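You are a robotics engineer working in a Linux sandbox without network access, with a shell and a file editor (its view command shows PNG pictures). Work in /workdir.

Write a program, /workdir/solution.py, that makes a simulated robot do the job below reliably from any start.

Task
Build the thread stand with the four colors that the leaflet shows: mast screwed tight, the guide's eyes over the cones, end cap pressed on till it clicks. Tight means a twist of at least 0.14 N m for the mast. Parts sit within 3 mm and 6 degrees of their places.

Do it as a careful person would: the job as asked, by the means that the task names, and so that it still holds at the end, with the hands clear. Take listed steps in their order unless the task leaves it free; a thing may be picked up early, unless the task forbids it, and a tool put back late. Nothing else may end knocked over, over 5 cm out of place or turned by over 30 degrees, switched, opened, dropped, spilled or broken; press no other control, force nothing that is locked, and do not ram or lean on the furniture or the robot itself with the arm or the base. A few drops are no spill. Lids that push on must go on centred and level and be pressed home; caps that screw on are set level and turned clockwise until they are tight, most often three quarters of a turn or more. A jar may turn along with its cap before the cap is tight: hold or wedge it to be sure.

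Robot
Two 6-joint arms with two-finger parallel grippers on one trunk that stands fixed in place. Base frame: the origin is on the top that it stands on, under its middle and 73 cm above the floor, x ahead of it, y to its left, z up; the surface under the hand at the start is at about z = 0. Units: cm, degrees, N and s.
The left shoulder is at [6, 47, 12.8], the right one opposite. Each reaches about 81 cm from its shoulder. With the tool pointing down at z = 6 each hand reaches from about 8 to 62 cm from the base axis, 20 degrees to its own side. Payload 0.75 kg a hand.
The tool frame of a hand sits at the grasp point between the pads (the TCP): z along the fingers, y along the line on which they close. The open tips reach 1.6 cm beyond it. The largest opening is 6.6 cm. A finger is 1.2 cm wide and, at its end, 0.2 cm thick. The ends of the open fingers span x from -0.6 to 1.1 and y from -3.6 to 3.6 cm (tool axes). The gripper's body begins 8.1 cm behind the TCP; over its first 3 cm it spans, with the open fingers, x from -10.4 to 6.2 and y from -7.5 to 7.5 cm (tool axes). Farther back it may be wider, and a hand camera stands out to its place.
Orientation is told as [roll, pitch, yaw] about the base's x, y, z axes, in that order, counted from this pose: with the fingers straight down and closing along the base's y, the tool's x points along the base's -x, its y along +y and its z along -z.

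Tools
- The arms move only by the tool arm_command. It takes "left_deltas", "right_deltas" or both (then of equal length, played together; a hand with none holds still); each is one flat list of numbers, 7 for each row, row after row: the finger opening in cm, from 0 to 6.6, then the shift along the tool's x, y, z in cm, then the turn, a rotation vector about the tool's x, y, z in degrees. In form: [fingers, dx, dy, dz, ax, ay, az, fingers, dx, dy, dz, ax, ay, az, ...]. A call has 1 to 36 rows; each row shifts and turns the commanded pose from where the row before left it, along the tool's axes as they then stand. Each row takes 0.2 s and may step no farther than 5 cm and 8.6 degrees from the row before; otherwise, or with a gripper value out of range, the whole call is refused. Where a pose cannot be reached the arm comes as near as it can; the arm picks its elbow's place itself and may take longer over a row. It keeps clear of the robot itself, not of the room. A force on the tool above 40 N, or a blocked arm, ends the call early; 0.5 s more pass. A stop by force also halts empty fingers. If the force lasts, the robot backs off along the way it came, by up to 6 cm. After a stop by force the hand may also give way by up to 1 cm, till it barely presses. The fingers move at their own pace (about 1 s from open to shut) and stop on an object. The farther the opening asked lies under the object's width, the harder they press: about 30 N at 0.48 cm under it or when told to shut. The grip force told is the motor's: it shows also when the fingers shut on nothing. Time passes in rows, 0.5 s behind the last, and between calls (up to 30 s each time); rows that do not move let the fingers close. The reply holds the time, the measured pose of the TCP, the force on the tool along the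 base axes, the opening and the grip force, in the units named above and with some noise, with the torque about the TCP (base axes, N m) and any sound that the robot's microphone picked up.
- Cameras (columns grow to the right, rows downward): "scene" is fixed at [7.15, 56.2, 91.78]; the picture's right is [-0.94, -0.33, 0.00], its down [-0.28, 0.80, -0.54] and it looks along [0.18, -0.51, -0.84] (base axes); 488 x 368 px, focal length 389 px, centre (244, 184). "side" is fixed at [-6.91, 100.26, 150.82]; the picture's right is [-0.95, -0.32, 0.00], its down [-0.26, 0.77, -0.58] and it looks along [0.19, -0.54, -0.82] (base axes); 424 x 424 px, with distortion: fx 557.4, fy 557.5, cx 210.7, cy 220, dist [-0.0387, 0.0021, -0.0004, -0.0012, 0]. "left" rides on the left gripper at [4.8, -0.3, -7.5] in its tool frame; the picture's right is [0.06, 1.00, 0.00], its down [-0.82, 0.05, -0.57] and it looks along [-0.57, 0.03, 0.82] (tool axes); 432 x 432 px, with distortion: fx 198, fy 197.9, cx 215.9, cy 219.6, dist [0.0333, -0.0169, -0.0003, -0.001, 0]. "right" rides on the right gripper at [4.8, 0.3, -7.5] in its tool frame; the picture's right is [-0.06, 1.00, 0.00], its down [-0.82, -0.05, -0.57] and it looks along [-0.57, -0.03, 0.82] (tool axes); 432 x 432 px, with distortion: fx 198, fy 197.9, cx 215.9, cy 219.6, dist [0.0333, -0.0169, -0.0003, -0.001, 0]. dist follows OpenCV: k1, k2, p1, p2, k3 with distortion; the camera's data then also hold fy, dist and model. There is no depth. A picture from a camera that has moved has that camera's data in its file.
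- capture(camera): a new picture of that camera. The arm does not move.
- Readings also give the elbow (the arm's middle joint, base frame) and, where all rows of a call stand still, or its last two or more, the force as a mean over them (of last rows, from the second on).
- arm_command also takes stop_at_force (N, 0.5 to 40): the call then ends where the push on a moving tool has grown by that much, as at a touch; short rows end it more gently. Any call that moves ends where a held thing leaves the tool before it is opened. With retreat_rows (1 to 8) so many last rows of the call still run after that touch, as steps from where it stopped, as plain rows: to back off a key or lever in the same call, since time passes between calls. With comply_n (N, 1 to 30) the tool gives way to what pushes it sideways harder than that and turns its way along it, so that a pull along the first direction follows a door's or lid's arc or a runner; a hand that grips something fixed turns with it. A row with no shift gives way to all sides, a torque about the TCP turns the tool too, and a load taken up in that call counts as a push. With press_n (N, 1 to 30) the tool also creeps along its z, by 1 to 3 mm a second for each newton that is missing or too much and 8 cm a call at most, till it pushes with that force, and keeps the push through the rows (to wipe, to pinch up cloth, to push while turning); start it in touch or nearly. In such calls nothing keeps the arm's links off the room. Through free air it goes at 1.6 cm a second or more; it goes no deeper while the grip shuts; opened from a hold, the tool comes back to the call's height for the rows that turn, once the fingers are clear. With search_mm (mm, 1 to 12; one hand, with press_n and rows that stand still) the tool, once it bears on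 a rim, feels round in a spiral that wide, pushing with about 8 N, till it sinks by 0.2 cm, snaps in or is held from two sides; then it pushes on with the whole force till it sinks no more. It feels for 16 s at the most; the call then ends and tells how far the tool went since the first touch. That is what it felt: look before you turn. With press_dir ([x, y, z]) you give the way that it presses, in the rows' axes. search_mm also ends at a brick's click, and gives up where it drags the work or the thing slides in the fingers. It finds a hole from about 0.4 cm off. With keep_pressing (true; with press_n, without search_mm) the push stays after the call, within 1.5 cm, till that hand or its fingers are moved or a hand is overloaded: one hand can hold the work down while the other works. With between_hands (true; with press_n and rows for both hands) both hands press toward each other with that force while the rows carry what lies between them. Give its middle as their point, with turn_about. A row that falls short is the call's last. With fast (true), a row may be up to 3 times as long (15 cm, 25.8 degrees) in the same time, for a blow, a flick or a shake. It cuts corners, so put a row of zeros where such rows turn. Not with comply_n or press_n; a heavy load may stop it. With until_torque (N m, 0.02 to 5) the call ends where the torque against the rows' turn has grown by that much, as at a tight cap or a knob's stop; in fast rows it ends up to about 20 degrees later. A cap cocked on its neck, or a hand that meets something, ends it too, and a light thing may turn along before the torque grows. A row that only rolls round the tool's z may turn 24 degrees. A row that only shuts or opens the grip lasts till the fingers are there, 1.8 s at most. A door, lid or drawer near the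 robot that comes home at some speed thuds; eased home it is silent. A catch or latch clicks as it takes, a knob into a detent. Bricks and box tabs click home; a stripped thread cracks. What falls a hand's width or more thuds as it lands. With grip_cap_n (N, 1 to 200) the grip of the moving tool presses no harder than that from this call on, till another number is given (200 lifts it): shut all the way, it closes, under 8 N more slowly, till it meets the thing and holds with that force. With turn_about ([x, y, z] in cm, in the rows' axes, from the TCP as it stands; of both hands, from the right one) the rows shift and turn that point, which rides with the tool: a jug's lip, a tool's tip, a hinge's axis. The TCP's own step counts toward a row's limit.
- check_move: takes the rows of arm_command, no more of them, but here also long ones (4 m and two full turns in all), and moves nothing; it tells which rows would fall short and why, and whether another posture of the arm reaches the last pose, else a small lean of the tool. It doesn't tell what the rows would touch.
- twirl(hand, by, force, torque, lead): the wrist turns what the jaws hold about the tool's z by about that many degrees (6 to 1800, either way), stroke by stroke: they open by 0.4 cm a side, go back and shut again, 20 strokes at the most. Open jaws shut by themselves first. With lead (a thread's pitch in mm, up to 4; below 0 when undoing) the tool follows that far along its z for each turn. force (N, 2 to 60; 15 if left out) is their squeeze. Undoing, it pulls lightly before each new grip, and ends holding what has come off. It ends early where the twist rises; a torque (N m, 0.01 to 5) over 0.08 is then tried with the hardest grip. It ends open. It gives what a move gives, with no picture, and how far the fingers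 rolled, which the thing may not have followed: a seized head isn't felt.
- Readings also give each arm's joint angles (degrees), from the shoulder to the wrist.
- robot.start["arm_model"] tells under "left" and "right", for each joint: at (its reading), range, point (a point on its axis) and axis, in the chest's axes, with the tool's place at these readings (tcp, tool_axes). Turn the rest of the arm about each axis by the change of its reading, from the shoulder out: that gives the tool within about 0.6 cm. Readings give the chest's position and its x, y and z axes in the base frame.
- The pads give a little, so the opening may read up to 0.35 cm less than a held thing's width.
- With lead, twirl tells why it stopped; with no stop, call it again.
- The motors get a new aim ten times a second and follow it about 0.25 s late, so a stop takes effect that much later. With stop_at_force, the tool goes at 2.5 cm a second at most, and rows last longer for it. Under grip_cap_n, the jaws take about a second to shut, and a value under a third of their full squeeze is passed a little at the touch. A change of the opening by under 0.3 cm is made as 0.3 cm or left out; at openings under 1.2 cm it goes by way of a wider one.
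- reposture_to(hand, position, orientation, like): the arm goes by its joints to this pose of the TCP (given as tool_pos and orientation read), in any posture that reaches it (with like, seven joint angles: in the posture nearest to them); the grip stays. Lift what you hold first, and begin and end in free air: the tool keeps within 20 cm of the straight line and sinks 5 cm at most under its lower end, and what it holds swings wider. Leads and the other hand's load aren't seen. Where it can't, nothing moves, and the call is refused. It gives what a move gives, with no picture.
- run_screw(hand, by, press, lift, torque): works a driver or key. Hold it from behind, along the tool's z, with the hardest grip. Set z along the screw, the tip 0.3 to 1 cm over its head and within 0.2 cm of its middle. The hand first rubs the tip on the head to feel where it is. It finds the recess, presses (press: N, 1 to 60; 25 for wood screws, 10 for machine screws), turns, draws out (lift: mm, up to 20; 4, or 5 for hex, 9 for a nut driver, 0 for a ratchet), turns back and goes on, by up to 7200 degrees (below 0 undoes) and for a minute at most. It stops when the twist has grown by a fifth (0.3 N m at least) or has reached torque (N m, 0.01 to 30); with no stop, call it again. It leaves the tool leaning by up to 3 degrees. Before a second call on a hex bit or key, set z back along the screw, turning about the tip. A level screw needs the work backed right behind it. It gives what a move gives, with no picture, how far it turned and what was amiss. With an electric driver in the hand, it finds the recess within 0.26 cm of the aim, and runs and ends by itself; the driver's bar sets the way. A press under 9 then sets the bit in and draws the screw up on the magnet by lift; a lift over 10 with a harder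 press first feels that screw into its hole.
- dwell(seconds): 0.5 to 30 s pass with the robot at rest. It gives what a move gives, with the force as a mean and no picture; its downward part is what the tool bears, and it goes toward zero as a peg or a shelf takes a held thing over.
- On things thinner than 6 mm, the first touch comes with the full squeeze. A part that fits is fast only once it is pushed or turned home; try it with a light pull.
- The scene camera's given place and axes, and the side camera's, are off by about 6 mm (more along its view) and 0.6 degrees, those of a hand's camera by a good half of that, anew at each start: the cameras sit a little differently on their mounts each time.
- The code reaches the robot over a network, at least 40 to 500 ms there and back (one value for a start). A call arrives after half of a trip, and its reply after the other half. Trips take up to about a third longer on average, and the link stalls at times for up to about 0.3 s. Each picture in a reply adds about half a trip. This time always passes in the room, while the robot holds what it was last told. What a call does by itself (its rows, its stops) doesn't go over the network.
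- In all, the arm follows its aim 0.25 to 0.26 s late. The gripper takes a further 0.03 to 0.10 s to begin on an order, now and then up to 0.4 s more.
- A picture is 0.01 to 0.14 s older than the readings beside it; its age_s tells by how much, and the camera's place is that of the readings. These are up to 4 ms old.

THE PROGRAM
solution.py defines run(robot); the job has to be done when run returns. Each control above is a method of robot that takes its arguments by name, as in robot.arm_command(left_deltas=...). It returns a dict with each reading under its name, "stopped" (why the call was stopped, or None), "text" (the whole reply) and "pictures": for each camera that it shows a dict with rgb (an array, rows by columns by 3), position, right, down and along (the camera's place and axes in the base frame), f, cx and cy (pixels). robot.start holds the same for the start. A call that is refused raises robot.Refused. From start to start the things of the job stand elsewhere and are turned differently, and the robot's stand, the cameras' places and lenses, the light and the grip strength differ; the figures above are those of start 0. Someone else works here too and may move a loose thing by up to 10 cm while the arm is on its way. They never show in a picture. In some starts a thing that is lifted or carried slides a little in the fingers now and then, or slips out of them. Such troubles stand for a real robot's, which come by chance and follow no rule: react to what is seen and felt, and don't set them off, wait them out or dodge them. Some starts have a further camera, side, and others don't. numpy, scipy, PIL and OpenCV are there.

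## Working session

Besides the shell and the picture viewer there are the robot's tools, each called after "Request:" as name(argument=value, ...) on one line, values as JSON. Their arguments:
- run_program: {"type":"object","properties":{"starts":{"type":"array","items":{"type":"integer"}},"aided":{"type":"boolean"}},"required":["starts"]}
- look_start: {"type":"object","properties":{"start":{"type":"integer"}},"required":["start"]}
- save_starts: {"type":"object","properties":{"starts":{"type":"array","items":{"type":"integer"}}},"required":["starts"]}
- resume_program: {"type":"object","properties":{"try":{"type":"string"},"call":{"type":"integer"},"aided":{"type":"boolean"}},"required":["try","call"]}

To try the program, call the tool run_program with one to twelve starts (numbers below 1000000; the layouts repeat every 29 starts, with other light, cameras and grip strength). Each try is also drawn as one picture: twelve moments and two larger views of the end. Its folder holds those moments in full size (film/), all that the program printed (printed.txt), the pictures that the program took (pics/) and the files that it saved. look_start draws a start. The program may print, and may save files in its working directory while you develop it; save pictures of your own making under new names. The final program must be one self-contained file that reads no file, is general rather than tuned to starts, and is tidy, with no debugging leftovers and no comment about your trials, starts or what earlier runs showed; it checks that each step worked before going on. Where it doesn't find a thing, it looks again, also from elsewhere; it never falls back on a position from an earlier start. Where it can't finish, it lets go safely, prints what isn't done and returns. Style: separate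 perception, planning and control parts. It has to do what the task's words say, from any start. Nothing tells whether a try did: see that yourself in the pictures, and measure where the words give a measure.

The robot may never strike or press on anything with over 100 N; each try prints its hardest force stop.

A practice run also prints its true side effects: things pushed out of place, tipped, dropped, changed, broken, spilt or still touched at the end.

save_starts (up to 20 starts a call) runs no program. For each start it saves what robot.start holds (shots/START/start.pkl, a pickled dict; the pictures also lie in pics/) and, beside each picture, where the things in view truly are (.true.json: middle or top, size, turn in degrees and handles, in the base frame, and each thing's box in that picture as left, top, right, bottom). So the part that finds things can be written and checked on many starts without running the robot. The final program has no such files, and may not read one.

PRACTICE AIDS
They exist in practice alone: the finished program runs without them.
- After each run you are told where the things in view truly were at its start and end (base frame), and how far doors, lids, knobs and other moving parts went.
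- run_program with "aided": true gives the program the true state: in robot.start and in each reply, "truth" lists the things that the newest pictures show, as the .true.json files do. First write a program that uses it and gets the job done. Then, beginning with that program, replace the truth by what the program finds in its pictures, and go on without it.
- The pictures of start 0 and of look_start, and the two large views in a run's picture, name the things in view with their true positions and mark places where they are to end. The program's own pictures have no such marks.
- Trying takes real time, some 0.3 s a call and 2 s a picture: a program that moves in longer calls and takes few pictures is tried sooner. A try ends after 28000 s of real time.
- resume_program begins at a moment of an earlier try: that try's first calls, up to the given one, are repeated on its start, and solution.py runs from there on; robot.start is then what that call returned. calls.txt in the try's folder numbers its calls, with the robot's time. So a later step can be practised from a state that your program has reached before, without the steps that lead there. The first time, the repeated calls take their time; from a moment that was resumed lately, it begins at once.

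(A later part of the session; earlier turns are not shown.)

```bash
cd /workdir && cat src/70_control.py
```

```text
# ======================================================================================
# Control: moving soft arms accurately
# ======================================================================================
class Arm:
    """One arm. Its joints trail their commands by a sag and by a play that follows the last move."""
    SAG = np.array([0.0, -0.88, -0.45, 0.0, 0.0, 0.0])
    PLAY = np.array([0.16, 0.75, 0.38, 0.17, 0.17, 0.16])
    FINE = np.array([0.0, 0.3, 0.3, 1.0, 1.0, 0.0])  # how fit each joint is for small steps
    STIFFNESS = np.array([43.0, 265.0, 227.0, 10.4, 37.0, 10.4])  # N m a radian

    def __init__(self, hand, calibration):
        self.hand, self.calibration, self.chain = hand, calibration, calibration.chains[hand]
        self.way, self.aim = np.zeros(6), None
        self.grip, self.load, self.width = FULL_OPENING, None, None

    def note(self, reply):
        turn = Rotation.from_euler("xyz", reply[self.hand + "_orientation"], degrees=True).as_matrix()
        self.read = Pose(reply[self.hand + "_tool_pos"], turn @ TOOL_DOWN)
        self.opening = reply[self.hand + "_opening"]
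        self.force = np.array(reply[self.hand + "_contact_force"])
        self.torque = np.array(reply[self.hand + "_torque"])
        joints, finer = np.array(reply[self.hand + "_joint angles"])[Chain.JOINTS], self.chain.inverse(self.read)
        self.read_q = finer if finer is not None and np.abs(finer - joints).max() < 2 else joints

    def resume(self):
        """Takes the command to be where a free arm's would be."""
        self.aim = self.read_q + self.SAG + self.way * self.PLAY

    @property
    def q(self):
        return self.read_q + self.calibration.offsets(self.hand, self.read_q)

    @property
    def pose(self):
        return self.place(self.q)[0]

    def place(self, q):
        """The true tool pose and a point on each joint's axis, for true joint angles."""
        tool, _, joints = self.chain.forward(q)
        return tool.shifted(self.calibration.shift(self.hand)), joints

    def solve(self, pose):
        return self.chain.inverse(pose.shifted(-self.calibration.shift(self.hand)))

    def line(self, start, goal):
        """Postures along a straight line between two tool poses."""
        count = int(max(np.linalg.norm(goal.p - start.p), np.linalg.norm(rotvec(start.R.T @ goal.R)) / 4) / 1.5) + 2
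        path = [self.solve(start.toward(goal, share)) for share in np.linspace(0, 1, count)]
        if any(q is None for q in path):
            raise Trouble("a place is out of reach")

    def steer(self, q, point):
        """The joints' steps for each cm that a point of the tool is to go along x, y and z."""
        tool, axes, joints = self.chain.forward(q)
        return self.FINE[:, None] * np.linalg.pinv(Chain.jacobian(axes, joints, tool(point))[3:] * self.FINE)

    def bend(self, q, force):
        """How far the joints' command must lie beyond a posture for the tool to push with a force."""
        tool, axes, joints = self.chain.forward(q)
        return np.degrees(cross(axes, tool.p - joints) @ force / 100 / self.STIFFNESS)

    def cloud(self):
        tool, joints = self.place(self.q)
        links = np.vstack([np.linspace(joints[1], joints[2], 12), np.linspace(joints[2], joints[4], 12)])
        hand = np.vstack([HAND_BODY.cloud[::5], finger_shape(round(self.opening, 1)).cloud[::3]])
        return np.vstack([tool(hand)] + [links + 4 * side for side in np.vstack([np.eye(3), -np.eye(3)])])

    def paced(self, path, speed):
        """The path cut into rows of at most `speed` cm, with a gentle start and end."""
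        poses = [self.chain.forward(q)[0] for q in path]
        length = np.r_[0, np.cumsum([max(np.linalg.norm(b.p - a.p), 0.55 * np.linalg.norm(rotvec(a.R.T @ b.R)), 1e-6)
                                     for a, b in zip(poses, poses[1:])])]
        steps = next(s for s in (np.minimum(np.minimum(np.arange(1, n + 1), np.arange(n, 0, -1) - 0.4) / 2.5, 1)
                                 for n in itertools.count(1)) if speed * s.sum() >= length[-1])
        at = np.cumsum(steps) / steps.sum() * length[-1]
        return np.stack([np.interp(at, length, path[:, j]) for j in range(6)], 1)

    def rows(self, postures):
        """The rows that take the arm through these true postures."""
        rows, last, pose = [], self.q, self.chain.forward(self.aim)[0]
        for q in postures:
            moves = np.abs(q - last) > 0.15 * self.PLAY
            self.way, last = np.where(moves, np.sign(q - last), self.way), np.where(moves, q, last)
            offsets = self.calibration.offsets(self.hand, q - self.calibration.offsets(self.hand, q))
            self.aim = q - offsets + self.SAG + self.way * self.PLAY
            goal = self.chain.forward(self.aim)[0]
            count = int(max(np.linalg.norm(goal.p - pose.p) / 4.9, np.linalg.norm(rotvec(pose.R.T @ goal.R)) / 8.5)) + 1
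            for k in range(count):
                step = pose.toward(goal, k / count).inverse() @ pose.toward(goal, (k + 1) / count)
                rows.append([self.grip, *step.p, *rotvec(step.R)])
            pose = goal
        return rows

    def still(self, count=1):
        return [[self.grip, 0, 0, 0, 0, 0, 0]] * count


class Hands:
    """Both arms and their cameras."""

    def __init__(self, robot):
        self.robot = robot
        self.calibration = Calibration({hand: Chain(robot.start, hand) for hand in ("left", "right")})
        self.arms = self.left, self.right = [Arm(hand, self.calibration) for hand in ("left", "right")]
        self.gains = {hand: np.ones(3) for hand in ("left", "right")}
        self.heard = ""
        self.note(robot.start)
        for arm in self.arms:
            arm.resume()

    def other(self, arm):
        return self.right if arm is self.left else self.left

    def note(self, reply):
        self.heard += str(reply.get("heard") or "")
        for arm in self.arms:
            arm.note(reply)
        return reply

    def send(self, rows, **options):
        """Plays rows for one or both arms; tells whether they ended at the torque asked for."""
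        count = max(len(own) for own in rows.values())
        rows = {arm: own + arm.still(count - len(own)) for arm, own in rows.items()}
        for first in range(0, count, 36):
            deltas = {arm.hand + "_deltas": [float(v) for row in own[first:first + 36] for v in row]
                      for arm, own in rows.items()}
            stopped = self.note(self.robot.arm_command(**deltas, **options))["stopped"]
            if stopped:
                for arm in rows:
                    arm.way, arm.aim = np.zeros(6), arm.read_q.copy()
                if "until_torque" in options and "torque" in stopped:
                    return True
                raise Trouble(stopped)
        return False

    def follow(self, paths, speed=3.5, free=True, **options):
        """Moves arms along paths of true postures. `free` tells that nothing is in the way."""
        stopped = self.send({arm: arm.rows(arm.paced(path, speed)) for arm, path in paths.items()}, **options)
        if free and not stopped:
            for arm in paths:
                arm.resume()
        return stopped

    def set_grip(self, arm, opening, **options):
        arm.grip = float(np.clip(opening, 0, FULL_OPENING))
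        self.send({arm: arm.still(2)}, **options)

    def relax(self, arm):
        """Takes out of the command whatever pushes on the work, so that nothing springs on release."""
        arm.way = np.zeros(6)
        self.send({arm: arm.rows([arm.q]) + arm.still()})

    def nudge(self, arm, shift, point):
        """A small step of a point of the tool. It goes most of the way sideways, so as not to overshoot."""
        q, arm.way = arm.q, arm.way * (arm.FINE > 0)
        self.follow({arm: np.array([q, q + arm.steer(q, point) @ (shift * [0.8, 0.8, 1.0])])})

    def picture(self, arm):
        picture = self.robot.capture(camera=arm.hand)["pictures"][arm.hand]
        view = View(picture, arm.hand, arm.read_q, arm.read, arm.opening)
        self.gains[arm.hand] = view.balance(self.gains[arm.hand])
        return view

    def look(self, arm):
        view = self.picture(arm)
        self.calibration.add(view)
        return view
```

```bash
cd /workdir && cat src/65_plan.py
```

```text
# ======================================================================================
# Planning: steps, holds and relays
# ======================================================================================
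LIFT = 4.0
HOVER = 1.6


class Hold:
    """The tool's pose on a part, the part's width between the pads, and how little it is liked.
    For a snug hold the fingers open less, and may brush what is next to the part."""

    def __init__(self, pose, width, cost=0.0, snug=False):
        self.pose, self.width = pose, width
        self.lean = angle_between(pose.axis, -UP)
        self.cost = cost + (self.lean / 15) ** 2
        spare, self.clearance = (1.1, 0.25) if snug else (2.1, CLEARANCE)
        self.wide, self.loose = min(width + spare, FULL_OPENING), min(width + 1.4, FULL_OPENING)


def held(load, width):
    """The hold that the hand has on its load."""
    pose = load.pose.inverse()
    return Hold(flat_pose(0, 0, 0, 90 - heading(pose.R[:, 1])) @ pose if load.shape.spins else pose, width)


def round_holds(height, width, leans, back=0.0, cost=0.0):
    return [Hold(tool_pose(UP * height, 0, lean) @ Pose((0, 0, -back)), width, cost) for lean in leans]


def guide_holds(y, width, cost=0.0):
    """Holds across the guide's stem or hub, as low as the finger tips allow. The camera should look
    at it steeply and from the hub's side, or else the bar hides much."""
    holds = []
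    for yaw, lean in itertools.product((90, -90), np.radians(range(-40, 41, 10))):
        pose = tool_pose((0, y, 0.25 + 1.6 * np.cos(lean) + 0.65 * abs(np.sin(lean))), yaw, np.degrees(lean))
        flatness = max(0, np.degrees(lean) - 10) / 12
        holds.append(Hold(pose.shifted(pose.axis * [0, -0.6, 0]), width,
                          cost + flatness ** 2 + (1 + flatness) * (yaw == 90)))
    return holds


class Handling:
    """How a sort of part is held and fitted. It meets its pin `entry` above its seat and goes on if it is
    within `play` of it, in a hold that leans by `lean` at most. Set down tipped by up to `slack`, it rights
    itself. `relay` is the cost of setting it down on its way. The holds `across` it, and then the snug ones,
    only serve to shift it when it has fallen where no other hold gets at it."""

    def __init__(self, holds, entry, play, lean, slack, relay=6.0, across=()):
        self.holds, self.across = holds, across
        self.snug = [Hold(hold.pose, hold.width, snug=True) for hold in (*holds, *across)]
        self.entry, self.play, self.lean, self.slack, self.relay = entry, play, lean, slack, relay


ACROSS = (-110, -95, -80, -68, 68, 80, 95, 110)
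CONE_ACROSS = ACROSS + (-125, 125)
HANDLING = {
    HOLDER: Handling(round_holds(2.4, 3.8, (0, 10, 20, 30, 40), 0.2) + round_holds(2.0, 3.9, (-60, 60)),
                     6.2, 0.18, 43, 22,
                     across=round_holds(2.4, 3.8, ACROSS, 0.4) + round_holds(0.3, 5.3, (-142, 142))),
    MAST: Handling(round_holds(19.6, 2.5, (0, 8, 15, 22, 30)), 0.86, 0.11, 36, 0, relay=40.0),
    GUIDE: Handling(guide_holds(-2.9, 1.2) + guide_holds(0.0, 2.6, 3.0), 2.55, 0.14, 50, 0),
    CAP: Handling(round_holds(1.0, 2.1, (0, 10, 20, 30, -55, 55), 1.05), 1.15, 0.16, 38, 22,
                  across=round_holds(1.0, 2.1, ACROSS + (-142, 142), 1.05)),
    **{cone: Handling(round_holds(7.2, 4.4, (0, 10, 20, 30, 40, 48))
                      + round_holds(6.5, 4.4, (-52, -44, 44, 52), cost=1.0), 5.75, 0.5, 58, 8,
                      across=round_holds(6.2, 4.5, CONE_ACROSS, 0.2) + round_holds(3.2, 5.1, CONE_ACROSS, 0.2))
       for cone in CONES.values()},
}
# The low edge of the shut finger tips on the cap's middle (off it, the cap binds); the fingers astride the guide's bar.
DOME_HOLDS = [Hold(tool_pose(UP * CAP_HEIGHT, yaw, lean) @ Pose((-1.1, 0, -1.6)), 0.0)
              for yaw in range(0, 360, 20) for lean in (10, 20, 30)]
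BAR_HOLDS = [Hold(tool_pose((x, -4.9, 1.2), yaw, lean), 1.0)
             for x in (-8.5, 8.5) for yaw in (0, 180) for lean in range(-30, 31, 15)]


class Search:
    """Where a pin may really be, as offsets from where it is seen, after each miss."""
    OFFSETS = block(np.linspace(-0.8, 0.8, 41), np.linspace(-0.8, 0.8, 41), (0,))

    def __init__(self, play):
        self.play, self.odds = play, (1 + np.sum(self.OFFSETS ** 2, 1) / (1.5 * play) ** 2) ** -2

    def missed(self, offset):
        self.odds *= 1 - 0.7 * np.exp(-np.sum((self.OFFSETS - offset)[:, :2] ** 2, 1) / self.play ** 2)

    def likeliest(self):
        return self.OFFSETS[ndimage.gaussian_filter(self.odds.reshape(41, 41), 2.5).argmax()]


class Step:
    """Fitting one part: its seat on the base, and the part that it goes onto."""

    def __init__(self, shape, on_support, support=BASE, support_seat=(0, 0, 0)):
        self.shape, self.on_support, self.support = shape, on_support, support
        self.seat, self.handling = Pose(on_support + support_seat), HANDLING[shape]

    def stations(self, base):
        """Poses of the part on its pin, from the seat upward."""
        return [base @ self.seat.raised(height) for height in np.arange(0, self.handling.entry, 1.0)]

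    def accepts(self, base, pose):
        """Whether a part at this pose sits on the seat."""
        at = (base @ self.seat).inverse() @ pose
        wobble = 0.06 * self.seat.p[2]
        return (np.hypot(*at.p[:2]) < 0.45 + wobble and -0.9 < at.p[2] < (0.8 if self.shape is CAP else 0.45)
                and at.tilt < (4 if self.shape is MAST else 9) and (self.shape.spins or abs(at.yaw) < 2.5))


def assembly_steps(colours):
    """The leaflet's steps in their order. The mast's seat is the start of its thread."""
    mast = BOSS + UP * MAST_SEATED
    return ([Step(HOLDER, pin + UP * 0.1) for pin in PINS]
            + [Step(CONES[colour], pin + UP * 0.55) for colour, pin in zip(colours, PINS)]
            + [Step(MAST, BOSS + UP * MAST_STARTED), Step(GUIDE, UP * COLLAR[1], MAST, mast),
               Step(CAP, UP * HUB_HEIGHT, GUIDE, mast + UP * COLLAR[1])])


def look_alikes(shape, pose, count=24):
    """The poses in which a part looks just as in this one."""
    if not shape.spins:
        return [pose]
    plain = Pose(pose.p, rot(UP * heading(pose.axis)) @ rot([0, pose.tilt, 0]))
    return [plain @ flat_pose(0, 0, 0, 360 * k / count) for k in range(count)]


def cheapest(options):
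    return min(options, key=lambda option: option[0], default=(np.inf,))


class Planner:
    """Finds the easiest way to bring a part to its seat: straight there, or by way of a free spot,
    where it changes hands or holds."""

    def __init__(self, room, arms, step):
        self.room, self.arms, self.step, self.shape = room, arms, step, step.shape
        self.seat = room.one(BASE).pose @ step.seat
        self.candidates = [part for part in room.all(self.shape) if not part.seat]
        self.lone = self.candidates[0] if len(self.candidates) == 1 else None
        self.space = functools.cache(lambda arm, opening, ignore: Space(room, arm, opening, ignore=ignore))
        self.fitting, self.from_spot = functools.cache(self._fitting), functools.cache(self._from_spot)

    def lift(self, pose):
        """The shift that frees a part, also from its pin."""
        on_pin = np.hypot(*self.seat.local(pose.p)[:2]) < 2 and self.seat.local(pose.p)[2] > -1
        return self.seat.axis * (self.step.handling.entry + HOVER) if on_pin else UP * LIFT

    def taking(self, arm, hold, pose, part, count=24, limit=np.inf):
        """(cost, tool pose) for picking a part up."""
        tools = [alike @ hold.pose for alike in look_alikes(self.shape, pose, count)]
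        options = [((pose.tilt > 45) * (angle_between(tool.axis, -UP) / 25) ** 2, tool)
                   for tool in tools if abs(tool.R[2, 1]) < 0.4 and tool.axis[2] < -0.6]
        return self.space(arm, hold.wide, part).best(options, self.lift(pose), limit, hold.clearance)

    def _fitting(self, arm, hold):
        """(cost, tool pose) for putting a held part on its seat."""
        if hold.lean > self.step.handling.lean:
            return np.inf, None
        options = [(hold.cost, alike @ hold.pose) for alike in look_alikes(self.shape, self.seat)]
        return self.space(arm, hold.loose, self.lone).best(options, self.seat.axis * (self.step.handling.entry + HOVER))

    def setting(self, arm, hold, spot, limit):
        """(cost, tool pose) for setting a held part down on a spot, tipped if the hold leans far."""
        tipped = min(self.step.handling.slack, max(0, hold.lean - 36)) * np.sign(hold.pose.axis[0])
        pose = Pose(R=rot([0, tipped, 0]))
        tips = (pose @ hold.pose)(finger_shape(round(hold.loose, 1)).corners)
        tool = pose.raised(-min(pose(self.shape.corners)[:, 2].min(), tips[:, 2].min() - 0.1)) @ hold.pose
        options = [(hold.cost / 4, alike @ tool) for alike in look_alikes(self.shape, spot, 12)]
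        return self.space(arm, hold.loose, self.lone).best(options, UP * LIFT, limit)

    def has_room(self, pose):
        """Whether the part would have even ground under it in this pose, and room all round."""
        outline = pose(self.shape.corners[::3])[:, None] + ring(1.5, 0.0, count=4)
        obstacles = self.space(self.arms[0], FULL_OPENING, self.lone).obstacles
        return (np.ptp(ground_height(self.room.board, outline)) == 0 and outline[..., 0].min() > 9
                and self.shape.distance(pose.local(obstacles)) > 2.0)

    def spots(self):
        """Free upright poses on the board, or on the table before it; the nearest to the seat first."""
        board, yaws = self.room.board, [0] if self.shape.spins else range(0, 360, 30)
        poses = [board @ flat_pose(x, y, 0, yaw)
                 for x in (-21, -18, -9, -6, -3, 0, 3, 6, 9) for y in range(-36, 37, 4) for yaw in yaws]
        poses = [pose.raised(ground_height(board, pose.p) - pose.p[2]) for pose in poses]
        return sorted(filter(self.has_room, poses), key=lambda pose: flat_distance(pose.p, self.seat.p))

    def finishes(self):
        """The arms and holds that can fit the part, the best first: (cost, arm, hold)."""
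        options = [(self.fitting(arm, hold)[0], arm, hold) for arm in self.arms for hold in self.step.handling.holds]
        return sorted((option for option in options if option[0] < np.inf), key=lambda option: option[0])

    def _from_spot(self, spot):
        best = self.finishes[0][0] + 12
        for cost, arm, hold in self.finishes:
            if cost < best:
                best = min(best, cost + self.taking(arm, hold, spot, self.lone, 12, best - cost)[0])
        return best if best < self.finishes[0][0] + 12 else np.inf

    def relaying(self, arm, hold, limit):
        """(cost, tool pose) for setting a held part down so that it gets to its seat from there."""
        best = (np.inf, None)
        floor = self.step.handling.relay + self.finishes[0][0] if self.finishes else np.inf
        for spot in self.spots if floor < limit and hold.lean < 75 else ():
            bound = min(limit, best[0] - 0.5) - floor
            cost, tool = self.setting(arm, hold, spot, bound) if bound > 0 else (np.inf, None)
            if tool:
                best = cheapest([best, (cost + self.step.handling.relay + self.from_spot(spot), tool)])
        return best

    def destination(self, arm, hold):
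        """Where to take a held part: (tool pose, whether that is its seat)."""
        cost, tool = self.fitting(arm, hold)
        relay = self.relaying(arm, hold, cost - 1)
        if min(cost, relay[0]) == np.inf:
            return self.aside(arm, hold), False
        return (relay[1], False) if relay[0] < cost - 1 else (tool, True)

    def laying(self, arm, hold):
        """Tool poses that lay a held part on its side where the usual holds get at it; easy ones first."""
        sides = [pose for pose in rest_poses(self.shape) if 45 < pose.tilt < 135]
        poses = [spot @ side for spot in self.spots[::2] for side in sides if self.has_room(spot @ side)]
        for limit, pose in itertools.product((7, 14), poses):
            tool = self.taking(arm, hold, pose, self.lone, 2, limit)[1]
            if tool and any(self.taking(other, usual, pose, self.lone, 2, limit)[1]
                            for other in self.arms for usual in self.step.handling.holds):
                yield tool

    def restings(self, arm, hold):
        """Tool poses that set a held part down on any free spot, upright unless it is held across."""
        standing = (self.setting(arm, hold, spot, np.inf)[1] for spot in self.spots if hold.lean < 75)
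        return filter(None, itertools.chain(standing, self.laying(arm, hold)))

    def aside(self, arm, hold):
        for tool in self.restings(arm, hold):
            return tool
        raise Trouble(f"there is no room to set the {self.shape.name} down")

    def takes(self, holds, barred):
        """The ways to pick a part up in one of these holds, the best first: (cost, tool pose, part, arm, hold)."""
        takes = [(*self.taking(arm, hold, part.pose, part), part, arm, hold)
                 for part in self.candidates for arm in self.arms for hold in holds if (part, arm, hold) not in barred]
        return sorted((take for take in takes if take[1]), key=lambda take: take[0] + take[4].cost / 4)

    def grasp(self, barred=()):
        """Which part to pick up and how, other than in the barred ways: (part, arm, hold, tool pose)."""
        takes = self.takes(self.step.handling.holds, barred)
        best = cheapest((cost + self.fitting(arm, hold)[0], part, arm, hold, tool)
                        for cost, tool, part, arm, hold in takes)
        tried = set()
        for cost, tool, part, arm, hold in takes:
            if (arm, hold) not in tried:
                tried.add((arm, hold))
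                relay = self.relaying(arm, hold, best[0] - cost - 0.5)[0]
                best = cheapest([best, (cost + relay, part, arm, hold, tool)])
        if best[0] < np.inf:
            return best[1:]
        for holds in (self.step.handling.across, self.step.handling.snug):
            for _, tool, part, arm, hold in self.takes(holds, barred):
                if any(self.restings(arm, Hold(hold.pose, hold.width))):
                    return part, arm, hold, tool
        raise Trouble(f"there is no {self.shape.name} that can be brought to its seat")


def thread_axis(base, mast):
    """The frame that the mast turns in, from where its collar is seen, half way down the thread."""
    collar = base.local(mast(UP * np.mean(COLLAR)))
    return base @ Pose((*collar[:2], BOSS[2] + (MAST_STARTED + MAST_SEATED) / 2))


def strokes(space, axis, hold):
    """The clockwise turns, in steps of 10 degrees, that a hand can make round the mast: lists of tool poses."""
    runs, last = [[]], None
    for angle in range(0, 720, 10):
        tool = axis @ flat_pose(0, 0, 0, -angle) @ hold
        q = space.posture(tool)
        if q is None or q[2] < 27 or abs(q[3]) > 50 or abs(q[5]) > 160:
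            runs, q = runs + [[]], None
        elif last is not None and np.abs(q - last).max() > 30:
            runs.append([tool])
        else:
            runs[-1].append(tool)
        last = q
    return runs


def stroke(space, axis, hold):
    return max(strokes(space, axis, hold), key=len)


def screwing_plan(room, arms, mast):
    """The arm and the hold that turn the mast best: (arm, hold)."""
    options = []
    for arm, hold in itertools.product(arms, round_holds(19.4, 2.5, (0, 4, 8, 12, 16, 22, 30))):
        space = Space(room, arm, hold.wide, ignore=mast)
        tools = stroke(space, mast.pose, hold.pose)
        if len(tools) > 5 and space.backed(tools[len(tools) // 2]):
            worst = max(strain(space.posture(tool) * [1, 1, 1, 1, 1, 0]) for tool in tools)
            options.append((40 / len(tools) + hold.lean / 5 + worst, arm, hold))
    if not options:
        raise Trouble("no hand can turn the mast")
    return cheapest(options)[1:]


def touching_plan(room, arms, part, holds):
    """The arm and the hold, of these, in which a fitted part is best reached: (arm, hold)."""
    spaces = [Space(room, arm, holds[0].wide, ignore=part) for arm in arms]
    best = cheapest((space.best([(hold.cost, part.pose @ hold.pose)], UP)[0], space.arm, hold)
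                    for space in spaces for hold in holds)
    if best[0] == np.inf:
        raise Trouble(f"no hand can reach the {part.shape.name}")
    return best[1:]


def side_views(space, point):
    """Up to three tool poses from which the hand's camera sees a point from close by and from different sides."""
    outward, found = heading(point - space.arm.chain.shoulder), []
    for side in (-70, 0, 70):
        tools = [tool_pose(point, outward + side + turn, lean) @ Pose((-1, 0, -back))
                 for turn in (-20, 0, 20) for lean in (10, 25, 40) for back in (8, 12)]
        options = [(strain(q) + abs(tool.tilt - 155) / 15 + np.linalg.norm(tool.p - point) / 4, tool)
                   for tool in tools for q in [space.posture(tool)] if q is not None and space.gap(q) > 2.5]
        found += cheapest(options)[1:]
    return found


def peeks(space, view, part):
    """Shifts of the hand after which a part shows well past the fingers and their load, and a held
    mast's socket shows against a plain patch of the base; the best first."""
    def cost(shift):
        points, _ = contour(view, [part.pose(piece) - shift for piece in part.shape.pieces], in_front)
        return np.linalg.norm(shift) - min(len(points), 42) / 3

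    def free(shift):
        ways = [space.posture(view.tool.shifted(shift * share)) for share in (0.5, 1.0)]
        return not shift.any() or all(q is not None and space.gap(q) > CLEARANCE for q in ways)

    in_front = blockers(view, [])
    if space.load.shape is MAST:
        behind = backdrop(view, view.tool @ space.load.pose, part.pose)
        shifts = sorted((PLAIN_PATCHES - behind) @ part.pose.R.T, key=cost)
        shifts += [shift + 0.7 * part.pose.R[:, 1] for shift in shifts] + [np.zeros(3)]
    else:
        reaches = (2.0, 4.0) if cost(np.zeros(3)) <= -14 else (1.5, 3.0, 4.5, 6.0, 8.0)
        rings = [ring(reach, 0.0, count=int(3 * reach)) for reach in reaches]
        shifts = sorted(np.vstack([np.zeros(3)] + rings), key=cost)
    return itertools.islice(filter(free, shifts), 5)
```

```bash
cd /workdir && cat src/55_room.py; cat dev/rec.py
```

```text
# ======================================================================================
# Perception: keeping track of the room
# ======================================================================================
INVENTORY = {LEAFLET: 1, BASE: 1, PEG_BLOCK: 1, MAST: 1,
             **{CONES[colour]: 1 for colour in ("red", "beige", "blue", "black", "white")},
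             HOLDER: 4, GUIDE: 1, CAP: 1}
WIDE_SEARCH = (12, 8, 5, 3, 2)


def contrast(view, shape, pose):
    """How much more of a shape's materials shows just inside its outline than just outside."""
    points, normals = contour(view, [pose(piece) for piece in shape.pieces], finger_hulls(view), spacing=8)
    across = view.project(points)[:, None] + normals[:, None] * np.array([[-12], [-6], [6], [12]])
    return np.sum(sample(view.share(*shape.materials), across) @ [1, 1, -1, -1]) / (len(points) + 5)


def filling(views, shape, pose, others):
    """How much of a shape the views would show in this pose, and how much of that has its colour."""
    points, shown = pose(shape.skin), []
    for view in views:
        seen = ~hidden(view, points, blockers(view, others, pose(shape.middle)))
        shown.extend(sample(view.share(*shape.materials), view.project(points[seen])))
    return len(shown) / len(points), np.sum(shown) / (len(shown) + 1)


def unsunk(view, shape, pose, board):
    """A small thing's distance shows poorly: a pose that lies too deep is drawn up along the line of sight."""
    corners, sight = pose(shape.corners), view.pose.p - pose(shape.middle)
    return pose.shifted(sight / sight[2] * max(0.0, ground_height(board, corners).min() - corners[:, 2].min()))


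def pinched(view, shape, pose):
    """Whether a part at this pose is as wide between the pads as the fingers stand."""
    pads = [view.tool(PAD + [0, side * view.opening / 2, 0]) for side in (-1, 1)]
    return abs(sum(shape.distances(pose.local(pad)).min() for pad in pads)) < 0.7


def likely_slips(view, shape, prior, pads):
    """The poses into which a held part has most likely slid or pivoted."""
    (along, closing), sinks = view.tool.R.T[:2], np.arange(-1.0, 4.6, 0.5)
    if shape is MAST:
        return ([prior.shifted(-prior.axis * sink) for sink in sinks]
                + [prior.turned(closing * pivot, pads) for pivot in range(-30, 31, 2)])
    poses = [prior.shifted(along * side - prior.axis * sink).turned(closing * pivot, pads)
             for pivot in range(-100, 101, 10) for sink in sinks for side in (-1, -0.5, 0, 0.5, 1)]
    return sorted(poses, key=lambda pose: -contrast(view, shape, pose))[:20]


def leanings(shape, pose):
    """A pose and, for the mast, those into which it tips on its foot while it is not screwed on."""
    leans = np.vstack([ring(lean, 0.0, count=int(2.2 * lean)) for lean in (3, 6, 9, 12)]) if shape is MAST else []
    return [pose] + [pose.turned(lean) for lean in leans]


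def better_fit(near, far):
    """A fit found near the last pose, unless one of those found farther off is plainly better."""
    best = max(far, key=lambda fit: fit.support)
    return best if best.holds(0.68, 20) and best.support > near.support + 3 + 0.1 * near.count else near


def backdrop(view, mast, base):
    """The place on the base, in its own frame, before which a view shows the socket of a held mast."""
    eye, rim = base.local(view.pose.p), base.local(mast(UP * SOCKET_HEIGHT))
    return eye + (rim - eye) * (BOSS[2] - eye[2]) / (rim[2] - eye[2])


def fit_load(view, load, others):
    """Finds a held part in the hand's picture; it may have slid or pivoted between the pads.
    Before the boss, whose edge is much like its own, the mast's socket can't be made out."""
    def fitted(prior, **options):
        spread = (3, 3, 0.01 if load.shape is MAST else 3, 0.25, 0.25, 0.4)
        fit = fit_pose([view], load.shape, prior, spread, others, pivot=prior.local(pads), **options)
        return fit if pinched(view, load.shape, fit.pose) else Fit(prior)

    prior, pads = view.tool @ load.pose, view.tool([0, 0, 1.1])
    bases = [part.pose for part in others if part.shape is BASE]
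    if load.shape is MAST and any(flat_distance(backdrop(view, prior, base), BOSS) < 2.4 for base in bases):
        view.carried = [Part(MAST, prior)]
        return False
    starts = [prior] + [prior.turned(turn, pads) for turn in ring(1.0, 0.0, count=4) if load.shape is MAST]
    fit = best_fit(fitted(prior, start=start) for start in starts)
    if fit.share < 0.75 or load.shape in (MAST, GUIDE):  # a dark collar or a long bar may fit where it is not
        fit = better_fit(fit, [fitted(slip, reaches=WIDE_SEARCH)
                               for slip in likely_slips(view, load.shape, prior, pads)])
    load.unseen = 0 if fit.holds(0.45, 20) else load.unseen + 1
    if not load.unseen:
        load.pose = view.tool.inverse() @ fit.pose
    view.carried = [Part(load.shape, view.tool @ load.pose)]
    return not load.unseen


class Room:
    """The board and the parts that lie about or are fitted to the base."""

    def __init__(self, calibration):
        self.calibration, self.parts = calibration, []
        self.feet = [chain.shoulder for chain in calibration.chains.values()]

    @property
    def board(self):
        return self.calibration.board

    def all(self, shape):
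        return [part for part in self.parts if part.shape is shape]

    def one(self, shape):
        for part in self.all(shape):
            return part
        raise Trouble(f"the {shape.name} is not in sight")

    def others(self, part):
        return [other for other in self.parts if other is not part]

    def place(self, part, pose):
        part.pose = pose
        base = self.one(BASE)
        if part.seat:
            part.seat = base.pose.inverse() @ pose
        for other in self.parts:
            if other.seat:
                other.pose = base.pose @ other.seat

    def refit(self, part, views):
        """Follows a part in new views, first taking it that it rests as it did; tells whether it is there."""
        others = self.others(part)
        level = lies_level(part.shape, part.pose, self.board)
        tilt, height = (0.05, 0.03) if level else {BASE: (0.1, 0.05), GUIDE: (5.0, 0.2)}.get(part.shape, (1.0, 0.2))
        yaw = 0.05 if part.shape.spins and part.pose.tilt < 3 else 5
        prior = flat_pose(*part.pose.p, part.pose.yaw) if level and part.pose.tilt < 3 else part.pose
        fit = fit_pose(views, part.shape, prior, (tilt, tilt, yaw, 1, 1, height), others)
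        if not fit.holds(0.8, 15):
            spread = (tilt, tilt, 2 * yaw, 1.5, 1.5, height)
            fit = better_fit(fit, [fit_pose(views, part.shape, prior, spread, others, WIDE_SEARCH)])
        enough, tilt = (0.55, 3) if part.shape in (BASE, MAST) else (0.8, 6)
        if not (part.screwed or fit.holds(enough, 15)):
            spread = (tilt, tilt, 2 * yaw, 1.5, 1.5, 0.5)
            fit = better_fit(fit, [fit_pose(views, part.shape, start, spread, others, WIDE_SEARCH)
                                   for start in leanings(part.shape, part.pose)])
        there = fit.holds(0.65, 45) if part.screwed else fit.holds(0.8, 15) or fit.holds()
        if there:
            self.place(part, unsunk(views[0], CAP, fit.pose, self.board) if part.shape is CAP else fit.pose)
        return there

    def check(self, view):
        """Raises Trouble if a loose part that should show in a view is gone."""
        for part in self.parts:
            far = np.linalg.norm(part.middle - view.pose.p) > 32
            if part.seat or part.doubted or part.shape in (LEAFLET, MAST) or far:
                continue
            shown, coloured = filling([view], part.shape, part.pose, self.others(part))
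            if shown > 0.6 and coloured < 0.12:
                part.doubted = True
                raise Trouble(f"the {part.shape.name} is no longer where it was")

    def _confirm(self, part, views):
        near = [view for view in nearest_views(views, part.middle, 7) if np.linalg.norm(view.pose.p - part.middle) < 50]
        return part.seat or part.shape is LEAFLET or len(near) < 2 or self.refit(part, near)

    def _find_on_pin(self, views, shape, poses):
        """Adds a part that sits on a pin, in about one of these poses."""
        if any(flat_distance(part.pose.p, poses[0].p) < 2.5 for part in self.all(shape)):
            return
        views, spread = nearest_views(views, poses[0](shape.pieces[0].mean(0)), 7), (3, 3, 2, 0.15, 0.15, 0.4)
        fit = best_fit(fit_pose(views, shape, pose, spread, self.parts, WIDE_SEARCH[1:])
                       for station in poses for pose in leanings(shape, station))
        if fit.holds() and filling(views, shape, fit.pose, self.parts)[1] > 0.25:
            self.parts.append(Part(shape, fit.pose))

    def _find_base(self, chart):
        fitted = [part for part in self.parts if part.seat]
        self.parts = [part for part in self.parts if not part.seat]
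        self.parts += [Part(BASE, fit.pose) for fit in find_parts(chart, self, BASE, 1)] + fitted
        if fitted:
            self.place(self.one(BASE), self.one(BASE).pose)

    def take_stock(self, views, held=(), step=None):
        """Keeps the parts that the views bear out and searches them for the rest. The part of the
        step that is under way may be on its pin, or may have rolled toward the robot."""
        def missing(shape):
            return INVENTORY[shape] - len(self.all(shape)) - held.count(shape)

        self.parts = [part for part in self.parts if self._confirm(part, views)]
        middle = self.board.p[1]
        chart = MaterialMap(views, (1 if step else 8, middle - 62), (72, middle + 62))
        for shape in INVENTORY:
            if step and shape is step.shape and missing(shape):
                self._find_on_pin(views, shape, step.stations(self.one(BASE).pose))
            if not missing(shape):
                continue
            if shape is BASE:
                self._find_base(chart)
            elif shape is MAST:
                for block in self.all(PEG_BLOCK):
                    self._find_on_pin(views, MAST, [block.pose.raised(PEG_BLOCK_TOP)])
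            else:
                self.parts += [Part(shape, fit.pose) for fit in find_parts(chart, self, shape, missing(shape))]
import resource, pickle, time, traceback, json
np.set_printoptions(suppress=True, linewidth=200)
REC = {'views': [], 'calls': [], 'marks': {}, 'fits': []}
RESUME = None
NOTE = open('note.txt', 'a')
def note(*a): print(*[np.round(x, 2) if isinstance(x, (np.ndarray, float, np.floating)) else x for x in a], file=NOTE, flush=True)
def pp(p): return 'p%s t%.1f/%.0f y%.1f' % (np.round(p.p, 2), p.tilt, heading(p.axis), p.yaw)
def pr(p): return None if p is None else (p.p, p.R)
SHAPES = {s.name: s for s in INVENTORY}
def pstate(parts): return [(p.shape.name, pr(p.pose), pr(p.seat)) for p in parts]
def unstate(l):
    out = []
    for n, p, s in l: out.append(Part(SHAPES[n], Pose(*p))); out[-1].seat = s and Pose(*s)
    return out
def _slim(v):
    d = dict(v.__dict__); d.pop('cache'); d.pop('pixels')
    for k in ('read', 'pose', 'tool', 'read_tool'): d[k] = pr(d[k])
    d['carried'] = pstate(v.carried); return d
def wrap_method(owner, name, before=None, after=None):
    inner = getattr(owner, name)
    def outer(*a, **k):
        state = before(*a, **k) if before else None
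        r = inner(*a, **k)
        if after: after(state, r, *a, **k)
        return r
    setattr(owner, name, outer)
def _pic(_, v, self, arm):
    v.index = len(REC['views']); v.call = self.robot.n; REC['views'].append(v); cv2.imwrite('v%d.png' % v.index, v.pixels)
    if v.index > 70 or v.index > 18 and REC.get('step') is not None:
        for i, old in enumerate(REC['views'][:-20] if REC.get('step') is None else REC['views'][:-2]):
            if not isinstance(old, dict): REC['views'][i] = _slim(old)
wrap_method(Hands, 'picture', after=_pic)
def _look(_, v, self, arm): v.parts = pstate(self.room.parts); v.board = pr(self.room.board)
wrap_method(Worker, 'look', after=_look)
LAST = []
_fit_pose = fit_pose
def fit_pose(*a, **k):
    f = _fit_pose(*a, **k); LAST.append(f); return f
def _refit0(self, part, views): LAST.clear(); return part.pose
def _refit1(old, r, self, part, views):
    note(' refit', part.shape.name, 'v%d' % views[0].index, len(views), pp(part.pose), 'moved', part.pose.p - old.p, ' '.join('%.2f/%d' % (f.share, f.count) for f in LAST[:1] + ([best_fit(LAST[1:])] if LAST[1:] else [])), '' if r else 'FAILED')
    REC['fits'].append((part.shape.name, [v.index for v in views], pr(old), pr(part.pose)))
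wrap_method(Room, 'refit', _refit0, _refit1)
_fit_load = fit_load
def fit_load(view, load, others):
    old = load.pose; LAST.clear(); ok = _fit_load(view, load, others)
    if not LAST: note(' blind', 'v%d' % view.index, 'g%.2f' % view.opening); return ok
    f = best_fit(LAST); turn = rotvec(load.pose.R @ old.R.T); g = old.local([0, 0, 0])
    note(' load', 'v%d' % view.index, 'slid', load.pose(g), 'turned', turn, '%.2f/%d' % (f.share, f.count), 'WIDE' if len(LAST) > 5 else '', '' if ok else 'LOST', 'g%.2f' % view.opening); return ok
wrap_method(Worker, 'pick', lambda self, part, arm, hold, tool, lift: note('PICK', part.shape.name, arm.hand, 'lean %.0f' % hold.lean, pp(part.pose), 'q', arm.solve(tool).round(0)))
wrap_method(Worker, 'put_down', lambda self, arm, tool: note('PUTDOWN', arm.hand, pp(tool)))
wrap_method(Worker, 'inspect', after=lambda _, r, self, part: note('INSPECTED', pp(part.pose)))
wrap_method(Worker, 'survey', lambda self, turn, step=None: note('SURVEY', turn))
wrap_method(Worker, 'settle', lambda self, *a: self.hands.robot.n, lambda n, r, self, arm, pose, tol: note(' settled', self.hands.robot.n - n, arm.pose.p - pose.p))
wrap_method(Worker, 'travel', after=lambda _, r, self, arm, pose: note(' travelled', arm.hand, arm.pose.p - pose.p))
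wrap_method(Room, 'take_stock', after=lambda _, r, self, *a: note('STOCK', len(self.parts), 'board', self.calibration.x[-3:], *['\n   %s %s' % (p.shape.name, pp(p.pose)) for p in self.parts]))
wrap_method(Calibration, 'solve', after=lambda _, r, *a: note('CALIB', r))
wrap_method(Assembler, 'insert', lambda self, arm, step, tool: (mark(self, 'insert%d' % REC['step']), note('INSERT', arm.hand, 'q', arm.solve(tool).round(0))))
TRACE = []
def _nudge(*a): TRACE.append(a[-3].pose(a[-1]))
wrap_method(Hands, 'nudge', _nudge)
def _feel(_, r, self, arm, foot, top, up, play):
    T = np.array(TRACE + [arm.pose(foot)]) - top(foot); h = T @ up
    note('FEEL', r[0], 'off', r[1][:2], 'h', h, 'side', np.linalg.norm(T - h[:, None] * up, axis=1), 'Fz', arm.force[2])
wrap_method(Assembler, 'feel', lambda *a: TRACE.clear(), _feel)
wrap_method(Search, 'likeliest', after=lambda _, r, self: r.any() and note('AIMED', r))
wrap_method(Assembler, 'lower', after=lambda _, r, self, arm, seat: note('LOWER', r, seat.local(arm.pose(arm.load.pose.p)), 'F', arm.force))
wrap_method(Assembler, 'press_cap', lambda self: (mark(self, 'press'), note('DOME')), lambda _, r, self: note('PRESS True'))
wrap_method(Assembler, 'start_thread', lambda self, arm: arm.pose, lambda q, r, self, arm: note('THREAD', rotvec(arm.pose.R @ q.R.T), arm.pose.p - q.p, arm.torque))
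wrap_method(Assembler, 'screw', lambda self: (mark(self, 'screw'), note('SCREW')))
wrap_method(Assembler, 'straddle', lambda self, mast: note('STRADDLE'))
wrap_method(Assembler, 'turn_mast', after=lambda _, r, *a, **k: note('STROKE', k, r[0], r[1]))
wrap_method(Assembler, 'tighten', after=lambda _, r, self, arm, path: note('TIGHTEN', r, arm.hand, arm.torque, 'lean', angle_between(arm.pose.axis, -UP)))
wrap_method(Assembler, 'align_guide', lambda self: (mark(self, 'align'), note('ALIGN')), lambda _, r, self: note('ALIGNED', pp(self.room.one(GUIDE).seat)))
def _seated(_, r, self, step):
    if r: note('SEATED', step.shape.name, *[pp(step.seat.inverse() @ p.seat) for p in self.room.all(step.shape) if p.seat and step.accepts(self.room.one(BASE).pose, p.pose)])
wrap_method(Assembler, 'seated', after=_seated)
def _trouble(self, text): Exception.__init__(self, text); note('TROUBLE', text, [f.name for f in traceback.extract_stack()[-6:-1]])
Trouble.__init__ = _trouble
def _persist(self, step, troubles): REC['step'] = step.index; mark(self, 'step%d' % step.index); note('STEP', step.index, step.shape.name, 'MB', resource.getrusage(resource.RUSAGE_SELF).ru_maxrss // 1024)
wrap_method(Assembler, 'persist', _persist)
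_steps = assembly_steps
def assembly_steps(colours):
    steps = _steps(colours)
    for i, s in enumerate(steps): s.index = i
    return steps[RESUME[2]['step'] if RESUME else 0:]
def mark(c, name):
    cal = c.hands.calibration
    REC['marks'].setdefault(name, pickle.loads(pickle.dumps((c.hands.robot.n, dict(step=REC['step'], cal=(cal.x, cal.mean, cal.info), parts=pstate(c.room.parts), gains=c.hands.gains,
        arms=[(a.way, a.aim, None, a.grip, a.width, a.load and pstate([a.load])) for a in c.arms])))))
_read = Assembler.read_leaflet
def read_leaflet(c):
    if not RESUME: return _read(c)
    s = RESUME[2]; cal = c.hands.calibration; cal.x, cal.mean, cal.info = s['cal']; c.hands.gains = s['gains']; c.room.parts = unstate(s['parts']); c.hands.robot.n = RESUME[0]
    c.hands.note(c.hands.robot.dwell(seconds=.5))
    for a, (a.way, a.aim, a.play, a.grip, a.width, l) in zip(c.arms, s['arms']): a.load = l and unstate(l)[0]
    if s.get('recover'):
        for a in c.arms:
            a.way = np.zeros(6); a.resume()
            if a.load: a.aim = a.read_q.copy()
        REC['step'] = s['step']; c.recover(); c.survey(0, assembly_steps(['blue', 'white', 'black', 'beige'])[0])
    for m in c.room.all(MAST): m.screwed = s['step'] >= 9
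    return ['blue', 'white', 'black', 'beige']
Assembler.read_leaflet = read_leaflet
class Logged:
    def __init__(s, robot): s.r = robot; s.start = robot.start; s.Refused = robot.Refused; s.n = 0
    def __getattr__(s, name):
        def call(**k):
            try: r = getattr(s.r, name)(**k)
            except s.Refused as e: note('REFUSED', e); raise
            s.n += 1
            if name != 'capture':
                hs = [h for h in ('left', 'right') if h + '_deltas' in k]
                note('  #%d %.1fs' % (s.n, r['clock']), {a: b for a, b in k.items() if not a.endswith('_deltas')} or '', *[
                    '%s n%d %s %s F%s T%s g%.2f/%.0f' % (h[0], len(k.get(h + '_deltas', ())) // 7, r[h + '_tool_pos'], r[h + '_orientation'], r[h + '_contact_force'], r[h + '_torque'], r[h + '_opening'], r[h + '_gripper_force']) for h in hs], r['stopped'] or '')
                extra = [l for l in r['text'].split('\n') if 'out of reach' in l or not l.startswith(('left', 'right', 'clock', 'chest', 'stops so far'))]
                if extra: note('TEXT', ' | '.join(extra)[:300])
                REC['calls'].append((s.n, k, {a: b for a, b in r.items() if a != 'pictures'}))
            elif r.get('truth'):
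                REC['calls'].append((s.n, k, {'truth': r['truth']}))
            return r
        return call
_run = run
def run(robot):
    robot = Logged(robot)
    try: _run(robot)
    except Exception: print(traceback.format_exc()[-600:]); note('CRASH', traceback.format_exc())
    note('CALLS', robot.n, 'MB', resource.getrusage(resource.RUSAGE_SELF).ru_maxrss // 1024, 'cpu', time.process_time())
    pickle.dump(dict(REC, start={k: v for k, v in robot.start.items() if k != 'pictures'}, views=[v if isinstance(v, dict) else _slim(v) for v in REC['views']]), open('log.pkl', 'wb'))
```

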